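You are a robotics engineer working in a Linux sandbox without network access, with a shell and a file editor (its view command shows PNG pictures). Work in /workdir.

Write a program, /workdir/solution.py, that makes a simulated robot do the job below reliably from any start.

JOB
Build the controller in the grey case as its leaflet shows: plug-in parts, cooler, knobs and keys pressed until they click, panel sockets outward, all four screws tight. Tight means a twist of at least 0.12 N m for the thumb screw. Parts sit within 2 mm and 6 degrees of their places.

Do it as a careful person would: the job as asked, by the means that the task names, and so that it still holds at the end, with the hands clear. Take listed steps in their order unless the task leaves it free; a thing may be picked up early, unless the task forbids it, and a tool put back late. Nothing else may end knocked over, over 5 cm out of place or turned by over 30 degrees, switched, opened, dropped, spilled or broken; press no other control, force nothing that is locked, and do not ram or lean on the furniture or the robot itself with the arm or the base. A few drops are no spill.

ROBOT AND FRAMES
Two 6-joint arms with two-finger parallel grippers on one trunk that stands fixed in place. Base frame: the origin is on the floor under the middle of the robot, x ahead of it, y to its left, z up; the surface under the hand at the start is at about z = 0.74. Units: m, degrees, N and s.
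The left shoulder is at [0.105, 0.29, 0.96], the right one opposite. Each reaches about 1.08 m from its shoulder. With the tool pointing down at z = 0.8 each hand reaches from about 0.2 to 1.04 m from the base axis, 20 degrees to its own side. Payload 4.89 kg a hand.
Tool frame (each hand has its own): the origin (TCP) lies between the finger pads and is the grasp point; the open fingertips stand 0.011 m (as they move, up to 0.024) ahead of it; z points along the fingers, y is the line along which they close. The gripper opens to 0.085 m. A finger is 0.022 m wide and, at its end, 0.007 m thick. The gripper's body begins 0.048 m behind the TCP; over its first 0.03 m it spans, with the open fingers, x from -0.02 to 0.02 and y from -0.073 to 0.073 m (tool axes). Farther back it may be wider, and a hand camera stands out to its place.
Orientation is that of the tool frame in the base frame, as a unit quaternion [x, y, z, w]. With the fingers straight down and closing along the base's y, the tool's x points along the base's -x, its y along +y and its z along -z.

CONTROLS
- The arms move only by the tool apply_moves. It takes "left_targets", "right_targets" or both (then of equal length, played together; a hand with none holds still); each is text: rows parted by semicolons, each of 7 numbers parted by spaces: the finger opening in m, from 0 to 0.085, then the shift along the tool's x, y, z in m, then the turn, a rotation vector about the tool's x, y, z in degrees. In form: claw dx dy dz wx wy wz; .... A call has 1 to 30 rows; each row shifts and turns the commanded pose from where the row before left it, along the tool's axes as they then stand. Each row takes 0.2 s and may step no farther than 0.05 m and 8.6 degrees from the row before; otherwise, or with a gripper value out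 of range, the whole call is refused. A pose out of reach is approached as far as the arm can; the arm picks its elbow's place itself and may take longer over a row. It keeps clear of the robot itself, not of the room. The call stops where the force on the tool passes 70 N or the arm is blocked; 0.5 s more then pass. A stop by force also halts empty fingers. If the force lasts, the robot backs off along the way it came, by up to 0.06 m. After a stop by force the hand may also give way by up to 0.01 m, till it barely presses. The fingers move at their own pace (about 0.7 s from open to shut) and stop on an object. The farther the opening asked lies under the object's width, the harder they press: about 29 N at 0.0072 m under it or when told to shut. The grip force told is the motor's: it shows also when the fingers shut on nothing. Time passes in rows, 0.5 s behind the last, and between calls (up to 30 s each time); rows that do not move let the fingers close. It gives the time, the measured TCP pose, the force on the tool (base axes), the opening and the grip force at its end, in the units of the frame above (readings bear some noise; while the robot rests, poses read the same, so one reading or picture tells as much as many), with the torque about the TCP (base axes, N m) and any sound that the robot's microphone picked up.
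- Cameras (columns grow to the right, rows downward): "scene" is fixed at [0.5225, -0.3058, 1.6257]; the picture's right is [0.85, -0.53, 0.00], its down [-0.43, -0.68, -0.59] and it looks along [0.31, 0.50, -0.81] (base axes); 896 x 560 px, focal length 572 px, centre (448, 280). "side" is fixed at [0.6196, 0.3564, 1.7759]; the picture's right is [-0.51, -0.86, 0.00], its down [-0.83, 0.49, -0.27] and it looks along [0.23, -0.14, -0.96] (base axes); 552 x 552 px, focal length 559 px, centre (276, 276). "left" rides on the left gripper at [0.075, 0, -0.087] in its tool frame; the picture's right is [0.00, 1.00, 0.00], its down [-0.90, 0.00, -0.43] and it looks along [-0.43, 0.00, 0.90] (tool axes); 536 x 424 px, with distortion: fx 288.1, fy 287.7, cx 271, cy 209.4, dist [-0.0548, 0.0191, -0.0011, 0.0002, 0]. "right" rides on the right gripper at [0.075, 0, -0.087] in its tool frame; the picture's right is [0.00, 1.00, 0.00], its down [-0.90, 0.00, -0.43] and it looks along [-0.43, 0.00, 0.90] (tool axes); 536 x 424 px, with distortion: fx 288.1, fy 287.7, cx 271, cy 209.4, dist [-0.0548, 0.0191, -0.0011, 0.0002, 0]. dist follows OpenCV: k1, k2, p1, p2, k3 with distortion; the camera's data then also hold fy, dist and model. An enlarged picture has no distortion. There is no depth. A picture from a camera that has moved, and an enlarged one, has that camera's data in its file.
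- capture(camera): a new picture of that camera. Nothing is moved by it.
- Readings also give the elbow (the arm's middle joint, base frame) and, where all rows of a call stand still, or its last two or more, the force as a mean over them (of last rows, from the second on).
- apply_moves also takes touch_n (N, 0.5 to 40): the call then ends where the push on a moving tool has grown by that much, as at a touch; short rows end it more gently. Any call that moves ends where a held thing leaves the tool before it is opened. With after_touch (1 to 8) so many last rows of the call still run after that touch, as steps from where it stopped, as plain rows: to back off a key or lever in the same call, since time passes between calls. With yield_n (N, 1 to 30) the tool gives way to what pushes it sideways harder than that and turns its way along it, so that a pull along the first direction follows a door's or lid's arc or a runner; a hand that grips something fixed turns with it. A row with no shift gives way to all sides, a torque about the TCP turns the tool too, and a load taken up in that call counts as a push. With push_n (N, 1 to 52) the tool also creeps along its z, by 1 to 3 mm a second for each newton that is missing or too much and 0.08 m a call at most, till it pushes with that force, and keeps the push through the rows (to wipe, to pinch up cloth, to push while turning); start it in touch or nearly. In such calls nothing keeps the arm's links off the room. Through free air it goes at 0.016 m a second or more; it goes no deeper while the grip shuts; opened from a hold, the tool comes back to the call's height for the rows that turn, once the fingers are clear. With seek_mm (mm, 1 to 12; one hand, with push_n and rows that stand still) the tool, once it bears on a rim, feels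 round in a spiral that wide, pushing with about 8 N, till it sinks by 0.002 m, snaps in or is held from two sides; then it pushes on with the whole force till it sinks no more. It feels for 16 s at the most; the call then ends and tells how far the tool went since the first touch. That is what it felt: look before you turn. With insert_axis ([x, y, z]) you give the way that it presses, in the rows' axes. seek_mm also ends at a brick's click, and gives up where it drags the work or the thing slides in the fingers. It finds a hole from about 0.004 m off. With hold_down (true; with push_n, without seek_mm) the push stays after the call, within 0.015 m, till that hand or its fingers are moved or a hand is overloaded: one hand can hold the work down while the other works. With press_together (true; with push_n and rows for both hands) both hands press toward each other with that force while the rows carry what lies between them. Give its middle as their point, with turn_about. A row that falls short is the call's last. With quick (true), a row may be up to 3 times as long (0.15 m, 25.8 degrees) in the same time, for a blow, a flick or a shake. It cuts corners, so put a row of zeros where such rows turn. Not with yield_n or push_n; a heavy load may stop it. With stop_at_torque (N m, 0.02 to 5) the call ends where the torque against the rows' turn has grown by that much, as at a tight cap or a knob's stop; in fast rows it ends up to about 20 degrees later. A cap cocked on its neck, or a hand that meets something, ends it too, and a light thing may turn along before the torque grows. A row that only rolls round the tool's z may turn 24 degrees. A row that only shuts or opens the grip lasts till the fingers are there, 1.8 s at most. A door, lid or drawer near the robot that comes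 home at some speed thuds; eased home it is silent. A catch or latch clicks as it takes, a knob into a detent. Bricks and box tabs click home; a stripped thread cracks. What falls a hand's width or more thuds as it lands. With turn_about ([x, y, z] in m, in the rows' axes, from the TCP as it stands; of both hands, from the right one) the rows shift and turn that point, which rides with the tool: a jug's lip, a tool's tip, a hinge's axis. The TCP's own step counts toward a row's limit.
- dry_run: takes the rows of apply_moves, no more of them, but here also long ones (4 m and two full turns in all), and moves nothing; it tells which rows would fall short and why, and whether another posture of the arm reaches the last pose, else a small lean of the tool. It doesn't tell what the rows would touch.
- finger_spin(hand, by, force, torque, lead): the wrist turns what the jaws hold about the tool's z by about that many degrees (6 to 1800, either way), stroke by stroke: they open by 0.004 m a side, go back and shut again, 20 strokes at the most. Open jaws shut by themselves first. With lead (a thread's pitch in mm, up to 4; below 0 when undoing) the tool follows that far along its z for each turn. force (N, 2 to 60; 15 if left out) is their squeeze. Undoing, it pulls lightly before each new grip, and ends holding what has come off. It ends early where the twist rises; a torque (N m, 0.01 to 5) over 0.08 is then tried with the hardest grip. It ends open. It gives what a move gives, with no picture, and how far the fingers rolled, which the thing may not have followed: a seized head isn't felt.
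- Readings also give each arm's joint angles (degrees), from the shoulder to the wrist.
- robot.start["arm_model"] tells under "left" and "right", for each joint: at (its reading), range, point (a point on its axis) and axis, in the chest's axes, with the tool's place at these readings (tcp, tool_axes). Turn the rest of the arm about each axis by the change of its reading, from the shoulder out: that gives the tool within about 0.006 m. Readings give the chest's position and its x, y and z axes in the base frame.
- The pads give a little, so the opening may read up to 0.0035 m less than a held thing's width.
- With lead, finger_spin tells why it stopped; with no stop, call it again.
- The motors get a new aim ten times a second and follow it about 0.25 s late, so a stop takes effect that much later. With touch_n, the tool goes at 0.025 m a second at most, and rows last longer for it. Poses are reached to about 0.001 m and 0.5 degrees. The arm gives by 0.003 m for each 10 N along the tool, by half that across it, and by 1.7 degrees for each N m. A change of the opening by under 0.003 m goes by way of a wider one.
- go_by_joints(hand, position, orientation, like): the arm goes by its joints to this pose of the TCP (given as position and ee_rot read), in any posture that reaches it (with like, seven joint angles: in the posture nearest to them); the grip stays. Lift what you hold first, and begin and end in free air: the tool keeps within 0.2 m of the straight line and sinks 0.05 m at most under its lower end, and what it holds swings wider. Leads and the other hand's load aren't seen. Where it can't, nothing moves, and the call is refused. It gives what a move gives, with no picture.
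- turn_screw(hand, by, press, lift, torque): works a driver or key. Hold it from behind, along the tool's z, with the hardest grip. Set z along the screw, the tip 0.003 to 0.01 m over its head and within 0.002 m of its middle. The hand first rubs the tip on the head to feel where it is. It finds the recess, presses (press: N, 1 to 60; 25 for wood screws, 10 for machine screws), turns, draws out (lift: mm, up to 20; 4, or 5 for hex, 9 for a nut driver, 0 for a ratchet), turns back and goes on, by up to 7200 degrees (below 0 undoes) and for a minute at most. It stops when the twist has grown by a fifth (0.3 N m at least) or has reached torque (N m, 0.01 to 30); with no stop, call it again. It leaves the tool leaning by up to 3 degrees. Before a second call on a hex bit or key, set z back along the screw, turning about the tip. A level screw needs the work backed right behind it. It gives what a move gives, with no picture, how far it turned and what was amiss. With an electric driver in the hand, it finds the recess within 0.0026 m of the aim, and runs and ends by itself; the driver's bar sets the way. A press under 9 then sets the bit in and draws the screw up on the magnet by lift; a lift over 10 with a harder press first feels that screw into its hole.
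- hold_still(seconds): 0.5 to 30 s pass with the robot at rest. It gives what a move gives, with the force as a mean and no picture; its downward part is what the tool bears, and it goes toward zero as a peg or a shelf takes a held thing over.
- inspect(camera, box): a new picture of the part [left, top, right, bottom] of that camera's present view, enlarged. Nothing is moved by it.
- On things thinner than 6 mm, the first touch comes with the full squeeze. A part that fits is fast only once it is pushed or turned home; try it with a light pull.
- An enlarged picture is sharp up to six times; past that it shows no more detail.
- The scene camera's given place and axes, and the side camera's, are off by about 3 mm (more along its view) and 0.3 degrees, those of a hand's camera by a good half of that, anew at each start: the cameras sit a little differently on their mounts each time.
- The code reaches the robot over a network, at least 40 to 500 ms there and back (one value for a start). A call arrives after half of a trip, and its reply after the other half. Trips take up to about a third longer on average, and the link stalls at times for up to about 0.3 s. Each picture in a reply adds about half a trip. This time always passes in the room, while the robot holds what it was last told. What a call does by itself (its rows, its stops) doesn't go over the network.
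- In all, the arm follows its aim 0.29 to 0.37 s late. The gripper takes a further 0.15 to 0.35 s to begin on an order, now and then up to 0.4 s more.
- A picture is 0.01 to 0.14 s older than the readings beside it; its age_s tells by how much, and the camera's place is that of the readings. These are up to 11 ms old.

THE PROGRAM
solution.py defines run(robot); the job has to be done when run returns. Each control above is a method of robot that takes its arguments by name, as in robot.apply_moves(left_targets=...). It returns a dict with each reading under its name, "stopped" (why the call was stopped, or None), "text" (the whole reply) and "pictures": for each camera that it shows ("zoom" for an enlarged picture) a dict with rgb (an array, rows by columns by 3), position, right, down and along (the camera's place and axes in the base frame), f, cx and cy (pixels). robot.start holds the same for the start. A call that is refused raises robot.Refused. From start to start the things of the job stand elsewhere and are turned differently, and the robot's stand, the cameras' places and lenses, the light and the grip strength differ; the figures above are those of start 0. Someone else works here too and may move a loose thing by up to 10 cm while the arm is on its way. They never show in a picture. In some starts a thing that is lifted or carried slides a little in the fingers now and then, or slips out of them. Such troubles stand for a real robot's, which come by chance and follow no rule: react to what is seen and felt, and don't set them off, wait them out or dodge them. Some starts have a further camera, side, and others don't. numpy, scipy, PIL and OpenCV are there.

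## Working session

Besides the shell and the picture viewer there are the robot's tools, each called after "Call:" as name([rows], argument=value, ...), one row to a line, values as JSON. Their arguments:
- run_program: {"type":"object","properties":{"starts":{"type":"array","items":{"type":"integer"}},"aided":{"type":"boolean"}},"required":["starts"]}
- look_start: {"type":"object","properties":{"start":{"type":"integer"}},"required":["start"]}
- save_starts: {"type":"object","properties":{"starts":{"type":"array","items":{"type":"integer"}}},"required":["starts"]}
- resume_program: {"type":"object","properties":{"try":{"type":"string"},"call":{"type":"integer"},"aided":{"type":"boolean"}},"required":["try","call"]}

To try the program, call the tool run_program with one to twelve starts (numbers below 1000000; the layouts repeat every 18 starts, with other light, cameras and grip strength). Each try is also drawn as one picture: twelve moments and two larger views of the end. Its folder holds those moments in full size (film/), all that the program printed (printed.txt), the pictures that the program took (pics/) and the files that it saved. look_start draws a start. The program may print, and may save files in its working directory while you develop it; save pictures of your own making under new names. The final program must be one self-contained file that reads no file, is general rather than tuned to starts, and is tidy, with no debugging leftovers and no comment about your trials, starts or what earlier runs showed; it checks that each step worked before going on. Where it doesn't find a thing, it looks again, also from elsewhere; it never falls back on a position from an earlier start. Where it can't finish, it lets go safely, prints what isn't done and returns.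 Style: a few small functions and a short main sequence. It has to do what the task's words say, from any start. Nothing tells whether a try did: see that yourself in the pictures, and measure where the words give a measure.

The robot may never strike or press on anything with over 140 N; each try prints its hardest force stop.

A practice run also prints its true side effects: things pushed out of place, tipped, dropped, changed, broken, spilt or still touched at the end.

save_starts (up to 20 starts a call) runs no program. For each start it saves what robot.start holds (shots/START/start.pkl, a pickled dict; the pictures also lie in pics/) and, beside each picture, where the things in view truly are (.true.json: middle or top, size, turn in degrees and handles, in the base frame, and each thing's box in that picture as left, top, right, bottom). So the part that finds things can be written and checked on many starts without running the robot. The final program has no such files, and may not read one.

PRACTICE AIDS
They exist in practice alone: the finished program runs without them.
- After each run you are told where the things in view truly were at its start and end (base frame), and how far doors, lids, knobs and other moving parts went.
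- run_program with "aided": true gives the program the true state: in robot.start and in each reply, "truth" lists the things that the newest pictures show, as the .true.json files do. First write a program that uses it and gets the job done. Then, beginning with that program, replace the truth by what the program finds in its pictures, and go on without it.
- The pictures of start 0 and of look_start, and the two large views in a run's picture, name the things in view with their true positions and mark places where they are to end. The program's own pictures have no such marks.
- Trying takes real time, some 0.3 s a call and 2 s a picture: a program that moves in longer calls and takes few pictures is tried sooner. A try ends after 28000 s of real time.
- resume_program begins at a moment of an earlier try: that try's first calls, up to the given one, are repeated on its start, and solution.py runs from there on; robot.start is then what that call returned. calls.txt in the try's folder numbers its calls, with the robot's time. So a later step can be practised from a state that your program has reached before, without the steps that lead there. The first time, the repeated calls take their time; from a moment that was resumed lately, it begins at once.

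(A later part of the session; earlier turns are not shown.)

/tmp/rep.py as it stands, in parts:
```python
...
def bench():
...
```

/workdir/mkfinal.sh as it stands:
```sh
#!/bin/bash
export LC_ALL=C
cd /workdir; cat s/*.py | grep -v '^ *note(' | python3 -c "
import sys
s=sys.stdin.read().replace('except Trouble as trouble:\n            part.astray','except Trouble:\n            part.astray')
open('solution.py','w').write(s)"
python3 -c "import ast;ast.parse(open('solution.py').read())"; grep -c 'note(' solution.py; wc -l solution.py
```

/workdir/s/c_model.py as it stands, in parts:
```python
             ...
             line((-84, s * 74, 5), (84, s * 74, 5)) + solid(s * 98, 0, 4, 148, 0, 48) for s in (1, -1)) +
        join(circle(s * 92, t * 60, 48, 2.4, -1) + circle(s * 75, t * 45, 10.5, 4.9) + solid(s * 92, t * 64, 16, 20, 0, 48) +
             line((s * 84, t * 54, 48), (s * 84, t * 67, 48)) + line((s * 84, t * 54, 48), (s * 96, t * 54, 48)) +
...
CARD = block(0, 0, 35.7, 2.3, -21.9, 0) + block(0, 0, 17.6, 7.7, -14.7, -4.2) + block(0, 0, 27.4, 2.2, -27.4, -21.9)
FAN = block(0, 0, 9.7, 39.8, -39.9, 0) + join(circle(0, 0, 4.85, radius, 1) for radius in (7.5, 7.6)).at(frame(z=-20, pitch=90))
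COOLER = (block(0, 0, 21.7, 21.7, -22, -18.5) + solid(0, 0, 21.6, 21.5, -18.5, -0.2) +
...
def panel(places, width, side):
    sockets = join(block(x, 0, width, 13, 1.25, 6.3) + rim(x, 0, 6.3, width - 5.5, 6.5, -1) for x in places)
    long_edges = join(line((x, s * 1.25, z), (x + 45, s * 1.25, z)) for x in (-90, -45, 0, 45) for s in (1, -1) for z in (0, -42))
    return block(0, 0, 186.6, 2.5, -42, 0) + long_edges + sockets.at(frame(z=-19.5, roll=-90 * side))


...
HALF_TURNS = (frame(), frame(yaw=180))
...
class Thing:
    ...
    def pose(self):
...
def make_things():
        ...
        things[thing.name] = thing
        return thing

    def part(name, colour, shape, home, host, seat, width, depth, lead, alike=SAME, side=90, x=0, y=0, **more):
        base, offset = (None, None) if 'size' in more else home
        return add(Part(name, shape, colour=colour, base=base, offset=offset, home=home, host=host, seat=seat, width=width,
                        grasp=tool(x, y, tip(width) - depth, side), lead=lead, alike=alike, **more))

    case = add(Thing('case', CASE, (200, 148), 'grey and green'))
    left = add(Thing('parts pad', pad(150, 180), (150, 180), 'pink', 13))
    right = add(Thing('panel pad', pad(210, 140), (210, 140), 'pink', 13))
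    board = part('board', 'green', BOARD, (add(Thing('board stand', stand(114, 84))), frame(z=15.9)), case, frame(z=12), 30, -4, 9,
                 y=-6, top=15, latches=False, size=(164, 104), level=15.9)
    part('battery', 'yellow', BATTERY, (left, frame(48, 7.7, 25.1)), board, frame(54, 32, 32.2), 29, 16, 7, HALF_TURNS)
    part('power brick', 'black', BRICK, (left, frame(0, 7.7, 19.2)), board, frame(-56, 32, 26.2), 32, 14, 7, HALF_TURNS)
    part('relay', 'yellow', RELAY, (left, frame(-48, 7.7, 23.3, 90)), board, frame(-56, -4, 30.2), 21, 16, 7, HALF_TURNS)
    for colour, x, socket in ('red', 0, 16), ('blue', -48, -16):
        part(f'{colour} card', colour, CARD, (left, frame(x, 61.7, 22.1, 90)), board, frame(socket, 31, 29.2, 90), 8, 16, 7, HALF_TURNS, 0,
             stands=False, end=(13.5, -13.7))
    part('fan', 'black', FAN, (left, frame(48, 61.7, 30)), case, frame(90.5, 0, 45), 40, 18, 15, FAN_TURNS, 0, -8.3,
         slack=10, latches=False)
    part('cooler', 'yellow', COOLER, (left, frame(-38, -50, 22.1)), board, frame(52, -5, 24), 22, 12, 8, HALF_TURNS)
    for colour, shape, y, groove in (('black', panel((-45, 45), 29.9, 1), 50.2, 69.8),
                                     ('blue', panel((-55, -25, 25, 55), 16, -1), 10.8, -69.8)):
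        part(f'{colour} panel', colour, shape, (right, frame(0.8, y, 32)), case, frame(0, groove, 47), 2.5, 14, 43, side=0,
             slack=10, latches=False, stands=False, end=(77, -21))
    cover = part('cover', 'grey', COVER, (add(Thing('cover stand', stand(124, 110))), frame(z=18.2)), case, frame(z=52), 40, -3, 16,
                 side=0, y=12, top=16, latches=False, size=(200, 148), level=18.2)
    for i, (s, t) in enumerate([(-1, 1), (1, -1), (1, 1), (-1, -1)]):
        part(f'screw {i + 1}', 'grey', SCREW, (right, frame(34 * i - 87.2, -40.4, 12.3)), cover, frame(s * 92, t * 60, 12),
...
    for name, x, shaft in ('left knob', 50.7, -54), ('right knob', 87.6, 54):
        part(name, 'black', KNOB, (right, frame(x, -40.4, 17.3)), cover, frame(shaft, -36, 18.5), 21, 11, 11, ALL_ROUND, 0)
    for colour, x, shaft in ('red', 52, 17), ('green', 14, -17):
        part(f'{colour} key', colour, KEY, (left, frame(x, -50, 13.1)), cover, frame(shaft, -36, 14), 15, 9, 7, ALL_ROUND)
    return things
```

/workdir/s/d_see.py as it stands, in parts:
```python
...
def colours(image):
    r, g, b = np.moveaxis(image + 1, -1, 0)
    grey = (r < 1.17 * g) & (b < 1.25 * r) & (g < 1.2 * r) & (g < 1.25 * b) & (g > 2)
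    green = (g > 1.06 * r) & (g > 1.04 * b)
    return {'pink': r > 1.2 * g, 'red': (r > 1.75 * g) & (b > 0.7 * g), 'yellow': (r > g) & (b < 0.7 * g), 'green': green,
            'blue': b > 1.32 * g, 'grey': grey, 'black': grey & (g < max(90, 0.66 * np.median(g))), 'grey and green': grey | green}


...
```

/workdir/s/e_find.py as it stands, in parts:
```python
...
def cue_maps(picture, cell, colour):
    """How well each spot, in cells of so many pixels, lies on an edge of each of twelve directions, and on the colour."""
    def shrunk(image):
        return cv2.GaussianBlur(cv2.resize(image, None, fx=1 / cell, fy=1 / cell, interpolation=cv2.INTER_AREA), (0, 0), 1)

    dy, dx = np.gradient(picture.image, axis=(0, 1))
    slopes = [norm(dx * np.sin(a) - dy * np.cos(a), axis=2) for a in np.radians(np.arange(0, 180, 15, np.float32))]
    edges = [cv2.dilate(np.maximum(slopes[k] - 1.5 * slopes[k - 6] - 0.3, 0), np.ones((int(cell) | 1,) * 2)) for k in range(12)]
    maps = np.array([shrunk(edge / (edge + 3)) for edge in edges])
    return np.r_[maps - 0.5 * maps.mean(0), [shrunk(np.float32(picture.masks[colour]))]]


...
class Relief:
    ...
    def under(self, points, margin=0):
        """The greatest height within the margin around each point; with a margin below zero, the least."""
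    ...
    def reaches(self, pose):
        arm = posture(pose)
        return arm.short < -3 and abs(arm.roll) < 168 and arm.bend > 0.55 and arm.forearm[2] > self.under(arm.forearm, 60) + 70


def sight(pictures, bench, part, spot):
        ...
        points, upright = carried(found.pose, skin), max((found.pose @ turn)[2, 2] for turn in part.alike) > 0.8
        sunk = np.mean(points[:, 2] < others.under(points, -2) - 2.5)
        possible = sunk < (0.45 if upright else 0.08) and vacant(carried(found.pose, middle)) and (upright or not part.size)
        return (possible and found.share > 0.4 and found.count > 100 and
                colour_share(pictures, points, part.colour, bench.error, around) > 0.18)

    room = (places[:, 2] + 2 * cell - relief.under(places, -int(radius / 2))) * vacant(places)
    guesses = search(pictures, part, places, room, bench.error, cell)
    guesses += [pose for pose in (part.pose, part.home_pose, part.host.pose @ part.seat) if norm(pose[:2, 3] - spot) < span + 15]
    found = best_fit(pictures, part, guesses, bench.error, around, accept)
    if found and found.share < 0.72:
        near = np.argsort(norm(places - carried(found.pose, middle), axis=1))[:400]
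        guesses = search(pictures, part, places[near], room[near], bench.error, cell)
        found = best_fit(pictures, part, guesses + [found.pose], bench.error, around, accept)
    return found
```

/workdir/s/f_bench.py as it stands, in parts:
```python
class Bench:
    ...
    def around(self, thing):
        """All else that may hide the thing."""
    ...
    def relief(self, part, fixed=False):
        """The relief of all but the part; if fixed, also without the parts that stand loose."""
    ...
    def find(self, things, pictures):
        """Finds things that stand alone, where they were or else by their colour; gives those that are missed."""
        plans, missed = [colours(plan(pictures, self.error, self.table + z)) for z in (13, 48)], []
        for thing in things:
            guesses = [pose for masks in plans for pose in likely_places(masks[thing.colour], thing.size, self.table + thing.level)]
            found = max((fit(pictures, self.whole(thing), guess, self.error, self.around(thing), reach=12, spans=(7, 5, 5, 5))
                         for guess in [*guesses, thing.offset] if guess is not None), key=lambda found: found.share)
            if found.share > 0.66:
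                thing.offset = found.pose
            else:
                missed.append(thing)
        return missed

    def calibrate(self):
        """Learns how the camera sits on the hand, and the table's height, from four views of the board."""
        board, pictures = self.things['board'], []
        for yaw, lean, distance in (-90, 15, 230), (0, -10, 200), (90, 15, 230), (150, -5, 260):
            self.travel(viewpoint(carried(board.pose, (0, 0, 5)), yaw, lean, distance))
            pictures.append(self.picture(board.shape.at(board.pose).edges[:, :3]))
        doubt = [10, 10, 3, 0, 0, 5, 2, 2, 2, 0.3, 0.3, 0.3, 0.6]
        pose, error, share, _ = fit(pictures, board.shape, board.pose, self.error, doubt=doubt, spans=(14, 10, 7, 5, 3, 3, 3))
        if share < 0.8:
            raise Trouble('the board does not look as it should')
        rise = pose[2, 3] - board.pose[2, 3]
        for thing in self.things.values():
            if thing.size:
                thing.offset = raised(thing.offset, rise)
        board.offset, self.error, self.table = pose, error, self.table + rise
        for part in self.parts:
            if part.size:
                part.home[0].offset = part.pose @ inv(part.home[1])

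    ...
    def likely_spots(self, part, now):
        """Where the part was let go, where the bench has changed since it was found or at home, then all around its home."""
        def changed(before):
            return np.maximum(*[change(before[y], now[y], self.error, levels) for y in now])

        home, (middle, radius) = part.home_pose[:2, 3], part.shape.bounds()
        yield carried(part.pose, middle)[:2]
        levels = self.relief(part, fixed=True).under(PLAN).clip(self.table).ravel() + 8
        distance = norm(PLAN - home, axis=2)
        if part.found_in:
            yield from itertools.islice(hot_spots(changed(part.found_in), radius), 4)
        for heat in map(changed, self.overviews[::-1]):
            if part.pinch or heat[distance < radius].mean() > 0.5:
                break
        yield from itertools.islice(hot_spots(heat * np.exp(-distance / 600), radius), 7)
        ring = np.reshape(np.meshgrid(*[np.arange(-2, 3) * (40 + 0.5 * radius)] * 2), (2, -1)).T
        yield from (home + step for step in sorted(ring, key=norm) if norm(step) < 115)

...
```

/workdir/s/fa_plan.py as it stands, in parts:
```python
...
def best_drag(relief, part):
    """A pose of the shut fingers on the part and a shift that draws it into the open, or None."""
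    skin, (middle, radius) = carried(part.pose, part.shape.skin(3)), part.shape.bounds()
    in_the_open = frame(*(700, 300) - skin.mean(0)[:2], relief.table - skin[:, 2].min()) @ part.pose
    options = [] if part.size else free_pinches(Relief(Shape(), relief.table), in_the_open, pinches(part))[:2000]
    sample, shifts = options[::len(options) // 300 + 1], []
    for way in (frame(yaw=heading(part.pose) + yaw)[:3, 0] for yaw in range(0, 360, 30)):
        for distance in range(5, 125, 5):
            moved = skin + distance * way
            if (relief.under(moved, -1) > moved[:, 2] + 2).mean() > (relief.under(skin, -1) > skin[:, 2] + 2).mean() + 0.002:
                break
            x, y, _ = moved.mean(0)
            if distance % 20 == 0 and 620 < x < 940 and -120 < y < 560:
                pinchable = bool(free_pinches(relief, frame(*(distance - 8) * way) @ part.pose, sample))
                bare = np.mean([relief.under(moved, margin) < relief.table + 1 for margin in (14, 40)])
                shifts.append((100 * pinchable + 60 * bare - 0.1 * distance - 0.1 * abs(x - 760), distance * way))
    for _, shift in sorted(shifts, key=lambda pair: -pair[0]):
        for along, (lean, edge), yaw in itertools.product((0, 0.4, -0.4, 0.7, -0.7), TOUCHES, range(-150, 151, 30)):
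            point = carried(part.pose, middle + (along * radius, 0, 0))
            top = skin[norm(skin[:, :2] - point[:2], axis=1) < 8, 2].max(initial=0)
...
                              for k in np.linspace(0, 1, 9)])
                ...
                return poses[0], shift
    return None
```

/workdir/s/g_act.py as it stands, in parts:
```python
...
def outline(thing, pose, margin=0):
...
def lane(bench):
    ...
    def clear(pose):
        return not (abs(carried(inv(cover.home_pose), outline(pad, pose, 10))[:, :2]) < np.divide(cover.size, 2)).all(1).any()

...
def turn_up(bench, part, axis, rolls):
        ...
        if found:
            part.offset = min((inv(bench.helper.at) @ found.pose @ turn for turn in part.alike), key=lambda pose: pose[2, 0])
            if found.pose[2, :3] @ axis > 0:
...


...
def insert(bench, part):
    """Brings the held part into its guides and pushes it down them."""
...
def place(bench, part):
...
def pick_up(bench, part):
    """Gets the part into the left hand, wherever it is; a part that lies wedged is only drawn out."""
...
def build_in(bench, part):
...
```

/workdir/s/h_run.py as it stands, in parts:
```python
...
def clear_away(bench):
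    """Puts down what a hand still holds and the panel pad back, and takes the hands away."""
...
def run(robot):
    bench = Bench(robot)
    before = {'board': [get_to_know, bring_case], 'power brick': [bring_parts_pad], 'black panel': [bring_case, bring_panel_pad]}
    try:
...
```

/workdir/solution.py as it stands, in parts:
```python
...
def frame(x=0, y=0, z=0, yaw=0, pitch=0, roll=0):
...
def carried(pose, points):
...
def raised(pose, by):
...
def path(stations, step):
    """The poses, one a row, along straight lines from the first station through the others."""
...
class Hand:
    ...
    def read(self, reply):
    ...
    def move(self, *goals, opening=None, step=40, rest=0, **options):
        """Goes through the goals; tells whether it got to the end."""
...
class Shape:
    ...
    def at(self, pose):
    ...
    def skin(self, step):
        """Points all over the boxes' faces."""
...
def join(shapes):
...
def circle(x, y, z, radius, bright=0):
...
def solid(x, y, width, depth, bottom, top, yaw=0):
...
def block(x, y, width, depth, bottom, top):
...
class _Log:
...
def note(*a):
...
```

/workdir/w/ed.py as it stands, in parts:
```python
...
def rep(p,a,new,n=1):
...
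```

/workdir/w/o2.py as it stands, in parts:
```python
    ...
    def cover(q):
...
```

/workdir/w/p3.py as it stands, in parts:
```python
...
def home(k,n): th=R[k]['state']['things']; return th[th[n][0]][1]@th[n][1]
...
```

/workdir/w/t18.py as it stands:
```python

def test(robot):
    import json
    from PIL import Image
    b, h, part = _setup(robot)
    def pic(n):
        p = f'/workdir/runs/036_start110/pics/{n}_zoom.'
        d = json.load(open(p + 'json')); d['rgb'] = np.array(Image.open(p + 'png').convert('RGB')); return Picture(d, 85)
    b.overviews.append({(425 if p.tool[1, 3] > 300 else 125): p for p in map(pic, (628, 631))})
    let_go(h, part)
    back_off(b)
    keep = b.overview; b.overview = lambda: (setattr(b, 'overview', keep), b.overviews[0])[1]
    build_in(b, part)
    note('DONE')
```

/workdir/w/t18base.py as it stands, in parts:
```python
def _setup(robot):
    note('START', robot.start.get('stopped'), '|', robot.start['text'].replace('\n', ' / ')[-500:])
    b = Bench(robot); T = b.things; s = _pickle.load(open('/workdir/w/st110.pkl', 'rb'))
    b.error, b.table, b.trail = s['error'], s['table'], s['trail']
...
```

```bash
cd /workdir; python3 - <<'E'
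import sys,ast,glob; sys.path.insert(0,'/workdir/w')
from ed import *
rep('s/f_bench.py','"""Where the part was let go, where the bench has changed since it was found or at home, then all around its home."""','"""Where the part was let go, where the bench has changed since it was seen, then all around its home."""')
tree=lambda: ast.dump(ast.parse(''.join(open(f).read() for f in sorted(glob.glob('/workdir/s/*.py')))))
t0=tree()
def wrap(p,before,after,indent): rep(p,before+' '+after,before+'\n'+' '*indent+after)
wrap('s/c_model.py','circle(s * 75, t * 45, 10.5, 4.9) +','solid(s * 92',13)
rep('s/c_model.py','FAN = block(0, 0, 9.7, 39.8, -39.9, 0) + join(circle(0, 0, 4.85, radius, 1) for radius in (7.5, 7.6)).at(frame(z=-20, pitch=90))','FAN = (block(0, 0, 9.7, 39.8, -39.9, 0) +\n       join(circle(0, 0, 4.85, radius, 1) for radius in (7.5, 7.6)).at(frame(z=-20, pitch=90)))')
wrap('s/c_model.py','(x + 45, s * 1.25, z))','for x in (-90',22)
wrap('s/c_model.py','frame(z=15.9)), case,','frame(z=12), 30, -4, 9,',17)
rep('s/c_model.py','30, -4, 9,\n                 y=-6','30, -4, 9, y=-6')
wrap('s/c_model.py','frame(socket, 31, 29.2, 90),','8, 16, 7, HALF_TURNS, 0,',13)
rep('s/c_model.py','HALF_TURNS, 0,\n             stands','HALF_TURNS, 0, stands')
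wrap('s/c_model.py','frame(z=18.2)), case,','frame(z=52), 40, -3, 16,',17)
rep('s/c_model.py','40, -3, 16,\n                 side','40, -3, 16, side')
wrap('s/d_see.py','0.66 * np.median(g))),',"'grey and green'",12)
wrap('s/e_find.py','np.ones((int(cell) | 1,) * 2))','for k in range(12)]',13)
rep('s/e_find.py','return arm.short < -3 and abs(arm.roll) < 168 and arm.bend > 0.55 and arm.forearm[2] > self.under(arm.forearm, 60) + 70','return (arm.short < -3 and abs(arm.roll) < 168 and arm.bend > 0.55 and\n                arm.forearm[2] > self.under(arm.forearm, 60) + 70)')
wrap('s/e_find.py','part.host.pose @ part.seat)','if norm(pose[:2, 3] - spot)',16)
wrap('s/f_bench.py','guesses = [pose for masks in plans','for pose in likely_places',23)
wrap('s/f_bench.py','self.error, self.around(thing),','reach=12',29)
wrap('s/f_bench.py','self.error, doubt=doubt,','spans=(14, 10, 7, 5, 3, 3, 3)',36)
assert tree()==t0
rep('s/fa_plan.py','''            if (relief.under(moved, -1) > moved[:, 2] + 2).mean() > (relief.under(skin, -1) > skin[:, 2] + 2).mean() + 0.002:''','''            if buried(moved) > buried(skin) + 0.002:''')
rep('s/fa_plan.py','''draws it into the open, or None."""
''','''draws it into the open, or None."""
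    def buried(points):
        return (relief.under(points, -1) > points[:, 2] + 2).mean()

''')
rep('s/g_act.py','''        return not (abs(carried(inv(cover.home_pose), outline(pad, pose, 10))[:, :2]) < np.divide(cover.size, 2)).all(1).any()''','''        points = carried(inv(cover.home_pose), outline(pad, pose, 10))
        return not (abs(points[:, :2]) < np.divide(cover.size, 2)).all(1).any()''')
rep('s/g_act.py','''            part.offset = min((inv(bench.helper.at) @ found.pose @ turn for turn in part.alike), key=lambda pose: pose[2, 0])''','''            offsets = [inv(bench.helper.at) @ found.pose @ turn for turn in part.alike]
            part.offset = min(offsets, key=lambda pose: pose[2, 0])''')
wrap('s/h_run.py',"'power brick': [bring_parts_pad],","'black panel'",14)
E
cat > w/t19.py <<'E'

_first = test
def test(robot):
    _first(robot)
    b = _Log.bench; h = b.hand; part = b.things['screw 4']
    pick_up(b, part); seat = part.seat
    for dx, dy in (2.2, 0), (0, 2.2), (-1.8, -1.8):
        part.seat = frame(dx, dy) @ seat; note('== TRIAL', dx, dy)
        try: insert(b, part)
        except Trouble as t: note('TROUBLE', t)
        h.move(raised(h.aim, 30), step=5)
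    part.seat = seat
    place(b, part)
    for part in b.parts[-4:]: build_in(b, part)
    clear_away(b)
E
./mk.sh w/t18base.py w/t18.py w/t19.py; python3 -m pyflakes solution.py 2>&1 | head
```

```text
python3.13: No module named pyflakes
```

Call:
resume_program(try="036_start110", call=614)

```text
start 110: the program ran to its end; ended at 2748 s after 576 calls; force stops 0; side effects: none; picture: runs/040_start110/film.png
truly, at the start (base frame, m): controller case middle [0.861, 0.184, 0.764], turned -97.0 degrees; main board middle [0.677, 0.459, 0.78], turned -66.0 degrees; case fan middle [0.928, 0.363, 0.763], turned -105.0 degrees; input panel middle [0.916, -0.084, 0.764], turned -88.0 degrees; output panel middle [0.959, -0.082, 0.764], turned -88.0 degrees; controller cover middle [0.723, -0.086, 0.764], turned -85.0 degrees; plug-in relay middle [0.9, 0.469, 0.761], turned -15.0 degrees; power brick middle [0.888, 0.423, 0.759], turned -105.0 degrees; radio card middle [0.952, 0.456, 0.761], turned -105.0 degrees; input card middle [0.94, 0.409, 0.761], turned 75.0 degrees; backup battery middle [0.876, 0.376, 0.762], turned -105.0 degrees; processor cooler middle [0.842, 0.474, 0.764], turned -105.0 degrees; key cap middle [0.828, 0.424, 0.759], turned -105.0 degrees; key cap middle [0.819, 0.387, 0.759], turned -105.0 degrees; thumb screw middle [0.864, 0.001, 0.754], turned -88.0 degrees; thumb screw middle [0.865, -0.033, 0.754], turned -88.0 degrees
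truly, at the end (base frame, m): controller case middle [0.661, 0.193, 0.764], turned -89.0 degrees; main board middle [0.661, 0.193, 0.777], turned -89.0 degrees; input panel middle [0.589, 0.191, 0.767], turned -89.0 degrees; controller cover middle [0.661, 0.193, 0.798], turned -89.0 degrees; key cap middle [0.625, 0.209, 0.8], turned -152.0 degrees; key cap middle [0.626, 0.175, 0.8], turned -88.0 degrees; thumb screw middle [0.719, 0.286, 0.793], turned -117.0 degrees; thumb screw middle [0.603, 0.1, 0.793], turned -109.0 degrees; thumb screw middle [0.723, 0.102, 0.793], turned -29.0 degrees; thumb screw middle [0.599, 0.284, 0.793], turned -128.0 degrees; encoder knob middle [0.624, 0.246, 0.802], turned -90.0 degrees; encoder knob middle [0.626, 0.138, 0.802], turned -90.0 degrees; board rest middle [0.677, 0.459, 0.747], turned -66.0 degrees; module plate middle [0.874, 0.426, 0.746], turned -105.0 degrees
```

```bash
cd /workdir; ./mkfinal.sh; grep -E '==|SIGHT|peck|TROUBLE|rouble|DONE|CRASH|finger |real|\] top|\] plan|heard' runs/040_start110/log.txt | sed -E 's/ +/ /g; s/\{.*\}//' | cut -c1-200
```

```text
0
1625 solution.py
[3 1351s] == build_in screw 3
[3 1351s] == pick_up screw 3
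[19 1387s] SIGHT screw 3 (0.64, 291, array([770.58, 131.33, 749.65]), 155) None
[19 1387s] SIGHT screw 3 (0.79, 192, array([766.65, 130.79, 747.47]), 89) None
[30 1420s] SIGHT screw 3 (0.65, 293, array([771.09, 132.79, 751.35]), 147) None
[30 1420s] SIGHT screw 3 (0.75, 223, array([766.15, 130.54, 748.15]), 92) None
[32 1436s] plan [774.23 137.24 747.76] -0.04 None
[34 1441s] == slide panel pad
[44 1467s] == pick_up screw 3
[60 1501s] SIGHT screw 3 (0.62, 307, array([770.75, 134.45, 752.18]), 165) None
[60 1501s] SIGHT screw 3 (0.68, 257, array([773.05, 136.23, 747.91]), 85) None
[62 1517s] plan [765.2 129.32 748.82] 0.09 None
[62 1517s] == slide case
[70 1537s] == pick_up screw 3
[86 1570s] SIGHT screw 3 (0.68, 302, array([772.93, 136.34, 746.97]), 85) None
[86 1570s] SIGHT screw 3 (0.7, 308, array([772.88, 136.35, 746.96]), 84) None
[88 1588s] plan [765.04 129.44 747.97] 0.1 (21, 63, np.float64(-0.9), (array([816., 267., 747.]), np.float64(0.0), np.float64(-0.91)))
[95 1605s] == put_down screw 3
[106 1621s] == pick_up screw 3
[122 1656s] SIGHT screw 3 (0.64, 393, array([827.36, 264.47, 750.47]), 169) None
[122 1656s] SIGHT screw 3 (0.7, 346, array([830.54, 265.54, 747.33]), 89) None
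[124 1671s] plan [820.04 265.68 747.49] 0.02 (15, 62, np.float64(-0.97), (array([599., 284., 807.]), np.float64(1.0), np.float64(-0.26)))
[131 1689s] == put_down screw 3
[193 1767s] == pick_up screw 3
[209 1801s] SIGHT screw 3 (0.84, 252, array([599.74, 283.97, 797.15]), 3) None
[211 1813s] plan [599.3 284.32 807.63] 1.0 (16, 699, np.float64(-1.0), (array([868., -62., 765.]), np.float64(1.0), np.float64(-1.0)))
[222 1829s] == place screw 3
[235 1850s] peck (0, 0) [ 0.18 0.49 -4.58 0.23 0.22 0.15]
[236 1914s] . finger 1  [721.9 103.2 822.5] f [-0.8 -0.1 -0.2] g 24.9/0 fingers rolled: 1070.0 strokes: 7
[237 1976s] . finger 1  [721.8 103.6 821.8] f [0.3 0.1 0.3] g 24.9/0 fingers rolled: 900.0 strokes: 6
[238 2012s] . finger 1  [722.2 103.5 822.1] f [-0.3 -0.3 0. ] g 24.9/0 fingers rolled: 207.0 strokes: 4 stopped: the twist at the wrist rose to the torque asked for
[244 2025s] top [-0.14 -0.35 0.36 0.23 0. 0.15]
[245 2026s] DONE
[245 2026s] == pick_up screw 4
[245 2026s] == bring_panel_pad
[247 2028s] == slide panel pad
[267 2065s] == TRIAL 2.2 0
[286 2092s] peck (0, 0) [ 0.34 1.29 -4.28 -0.57 0.54 0.14]
[287 2094s] == TRIAL 0 2.2
[299 2112s] peck (0, 0) [-0.19 0.51 -8.61 0.13 -0.34 0.02]
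[305 2124s] peck (1, 0) [-2.37 -0.44 -8.57 -0.11 0.12 0.02]
[322 2146s] peck (-1, 0) [ 0.33 0.12 -8.42 -0.1 0. 0.02]
[326 2155s] peck (0, 1) [ 0.19 1.52 -8.61 -0.1 0. 0.02]
[338 2172s] peck (0, -1) [-0.95 -1.31 -8.49 -0.33 0.11 0.02]
[346 2186s] peck (1, 1) [-1.32 2.28 -8.59 -0.33 0.11 0.02]
[355 2201s] peck (-1, -1) [ 2.52 0.16 -3.25 -0.57 0.46 0.14]
[356 2203s] == TRIAL -1.8 -1.8
[371 2226s] peck (0, 0) [-0.56 -0.93 -3.82 0.13 -0.07 -0.09]
[372 2228s] == place screw 4
[386 2248s] peck (0, 0) [ 0.64 0.19 -4.09 -0.21 -0.06 -0.17]
[387 2311s] . finger 1  [599.1 284. 822.5] f [-1.1 0. 0. ] g 24.7/0 fingers rolled: 1050.0 strokes: 7
[388 2372s] . finger 1  [598.2 283.9 821. ] f [0.2 0. 0.2] g 24.7/0 fingers rolled: 900.0 strokes: 6
[389 2408s] . finger 1  [599.8 284.7 820.5] f [0.3 0.3 0.6] g 24.7/0 fingers rolled: 238.0 strokes: 4 stopped: the twist at the wrist rose to the torque asked for
[395 2420s] top [-0.57 -0.93 0.36 0.11 0.34 -0.18]
[396 2421s] == build_in left knob
[402 2432s] == pick_up left knob
[402 2432s] == bring_panel_pad
[413 2445s] == place left knob
[422 2459s] . apply_ 10  [624.2 248.1 824.3] f [-2.8 0.8 9.8] g 19.9/29 heard: snap
[425 2464s] == build_in right knob
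[431 2474s] == pick_up right knob
[431 2474s] == bring_panel_pad
[442 2489s] == place right knob
[449 2500s] . apply_ 10  [626.5 137.5 821.9] f [-5.6 1.8 9.5] g 19.9/29 heard: snap
[452 2505s] == build_in red key
[458 2514s] == pick_up red key
[470 2530s] == place red key
[489 2560s] . apply_ 10  [627.9 175.5 820.7] f [-0.4 0.6 -0.1] g 15.0/29 the left tool went since the first touch: [-0.0026, 0.0011, -0.0063] heard: snap stopped in row 10 (left hand): it sank and bea
[491 2562s] == build_in green key
[497 2572s] == pick_up green key
[500 2576s] TROUBLE the green key is not where it was
[502 2580s] == pick_up green key
[519 2615s] SIGHT green key None None
[530 2642s] SIGHT green key None None
[541 2668s] SIGHT green key (0.88, 298, array([888.72, 369.06, 759.28]), 1) None
[543 2679s] plan [888.85 369.04 765.63] 1.0 (15, 697, np.float64(-1.0), (array([824., 425., 766.]), np.float64(1.0), np.float64(-1.0)))
[554 2696s] == place green key
[562 2709s] . apply_ 10  [627.3 209.3 823. ] f [-4.6 1.3 10.2] g 14.9/29 heard: snap
[567 2716s] == slide panel pad
[576 2747s] real 2197
```

```bash
cd /workdir; cp solution.py w/final_041.py; rm -rf w/s_041; cp -r s w/s_041; diff w/final_035.py solution.py | grep '^>' | cut -c3- | sed -n '1,200p'; grep -n 'open(\|pickle\|truth\|imwrite\|print(' solution.py; python3 -c "import solution; print('ok')"; rm -rf __pycache__; df -h /workdir | tail -1
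```

```text
import re
TIGHT = 0.12  # N m
        join(circle(s * 92, t * 60, 48, 2.4, -1) + circle(s * 75, t * 45, 10.5, 4.9) +
             solid(s * 92, t * 64, 16, 20, 0, 48) +
FAN = (block(0, 0, 9.7, 39.8, -39.9, 0) +
       join(circle(0, 0, 4.85, radius, 1) for radius in (7.5, 7.6)).at(frame(z=-20, pitch=90)))
    long_edges = join(line((x, s * 1.25, z), (x + 45, s * 1.25, z))
                      for x in (-90, -45, 0, 45) for s in (1, -1) for z in (0, -42))
    found_in: dict = None
    board = part('board', 'green', BOARD, (add(Thing('board stand', stand(114, 84))), frame(z=15.9)), case,
                 frame(z=12), 30, -4, 9, y=-6, top=15, latches=False, size=(164, 104), level=15.9)
        part(f'{colour} card', colour, CARD, (left, frame(x, 61.7, 22.1, 90)), board, frame(socket, 31, 29.2, 90),
             8, 16, 7, HALF_TURNS, 0, stands=False, end=(13.5, -13.7))
    cover = part('cover', 'grey', COVER, (add(Thing('cover stand', stand(124, 110))), frame(z=18.2)), case,
                 frame(z=52), 40, -3, 16, side=0, y=12, top=16, latches=False, size=(200, 148), level=18.2)
             16, 9, 10, ALL_ROUND, slack=6.3, latches=False, stands=False)
            'blue': b > 1.32 * g, 'grey': grey, 'black': grey & (g < max(90, 0.66 * np.median(g))),
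            'grey and green': grey | green}
    edges = [cv2.dilate(np.maximum(slopes[k] - 1.5 * slopes[k - 6] - 0.3, 0), np.ones((int(cell) | 1,) * 2))
             for k in range(12)]
        return (arm.short < -3 and abs(arm.roll) < 168 and arm.bend > 0.55 and
                arm.forearm[2] > self.under(arm.forearm, 60) + 70)
    guesses += [pose for pose in (part.pose, part.home_pose, part.host.pose @ part.seat)
                if norm(pose[:2, 3] - spot) < span + 15]
            guesses = [pose for masks in plans
                       for pose in likely_places(masks[thing.colour], thing.size, self.table + thing.level)]
            found = max((fit(pictures, self.whole(thing), guess, self.error, self.around(thing),
                             reach=12, spans=(7, 5, 5, 5))
        pose, error, share, _ = fit(pictures, board.shape, board.pose, self.error, doubt=doubt,
                                    spans=(14, 10, 7, 5, 3, 3, 3))
        """Where the part was let go, where the bench has changed since it was seen, then all around its home."""
        def changed(before):
            return np.maximum(*[change(before[y], now[y], self.error, levels) for y in now])

        home, (middle, radius) = part.home_pose[:2, 3], part.shape.bounds()
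        yield carried(part.pose, middle)[:2]
        levels = self.relief(part, fixed=True).under(PLAN).clip(self.table).ravel() + 8
        distance = norm(PLAN - home, axis=2)
        if part.found_in:
            yield from itertools.islice(hot_spots(changed(part.found_in), radius), 4)
        for heat in map(changed, self.overviews[::-1]):
                sunk = self.table - carried(best.pose, part.shape.skin(20))[:, 2].min()
                part.offset, part.found_in = raised(best.pose, max(0, sunk - 0.3)), now
TOUCHES = [(0, 0), (30, 10), (45, 10), (0, 8), (0, -8)]  # the lean, and how far off their middle the fingertips touch
    def buried(points):
        return (relief.under(points, -1) > points[:, 2] + 2).mean()

            if buried(moved) > buried(skin) + 0.002:
        for along, (lean, edge), yaw in itertools.product((0, 0.4, -0.4, 0.7, -0.7), TOUCHES, range(-150, 151, 30)):
            poses = np.array([tool(*point[:2] + k * shift[:2], top, yaw, lean) @ frame(x=-edge, z=-tip(0))
WORK_X = 680
def slide_case(bench, goal):
    slide(bench, bench.things['case'], [goal], 221.2, 36, 25, 11)


    goal = frame(WORK_X, y, bench.table, -90)
        slide_case(bench, goal)
        points = carried(inv(cover.home_pose), outline(pad, pose, 10))
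        return not (abs(points[:, :2]) < np.divide(cover.size, 2)).all(1).any()
def side_of(thing, part, within):
    """+1 or -1 if the part lies on the mat within this distance of the thing's back or front, else 0."""
    x, y, z = carried(inv(thing.pose) @ part.pose, part.shape.bounds()[0])
    beyond_end, beyond_side = np.abs([x, y]) - np.divide(thing.size, 2)
    return np.sign(y) * (beyond_end < within and 0 < beyond_side < within and z + thing.level < 28)


    """Takes the panel pad or the case away if the part lies along one of them; else draws the part out."""
    pad, case = bench.things['panel pad'], bench.things['case']
    side = side_of(case, part, 30)
    if is_brought(pad) and side_of(pad, part, 60):
    elif side and abs(case.pose[0, 3] - WORK_X) < 15:
        slide_case(bench, case.pose @ frame(y=-30 * side))
            offsets = [inv(bench.helper.at) @ found.pose @ turn for turn in part.alike]
            part.offset = min(offsets, key=lambda pose: pose[2, 0])
def enter_hole(hand, part, goal):
    """A screw may tilt in the fingers if its tip is dragged, so it is lifted from one spot to the next."""
    for step in AROUND:
        hand.settle(frame(*np.multiply(step, 1.4), part.lead + 3) @ goal)
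        short = hand.push(10, goal)
        if 0 < short < part.slack:
            return
    raise Trouble(f'the {part.name} does not find its hole')


    if 'screw' in part.name:
        return enter_hole(hand, part, goal)
    """Spins the screw till the twist asked for is reached, or the fingers slip at one that is tight enough."""
        hand.read(bench.robot.finger_spin(hand='left', by=1800, torque=1.5 * TIGHT, lead=0.7))
        hand.aim, why = hand.at, hand.stopped or ''
        if 'nothing' in why:
            raise Trouble(f'the {part.name} has left the fingers')
        if 'torque asked' in why or any(float(told) > TIGHT for told in re.findall(r'([\d.]+) N m', why)):
    before = {'board': [get_to_know, bring_case], 'power brick': [bring_parts_pad],
              'black panel': [bring_case, bring_panel_pad]}
1621:        print(f'Stopped: {reason}. Not built in:', ', '.join(p.name for p in bench.parts if p.base is not p.host))
1625:        print(f'Not cleared away: {reason}.')
ok
/dev/vda        252G  6.7G   75G   9% /
```

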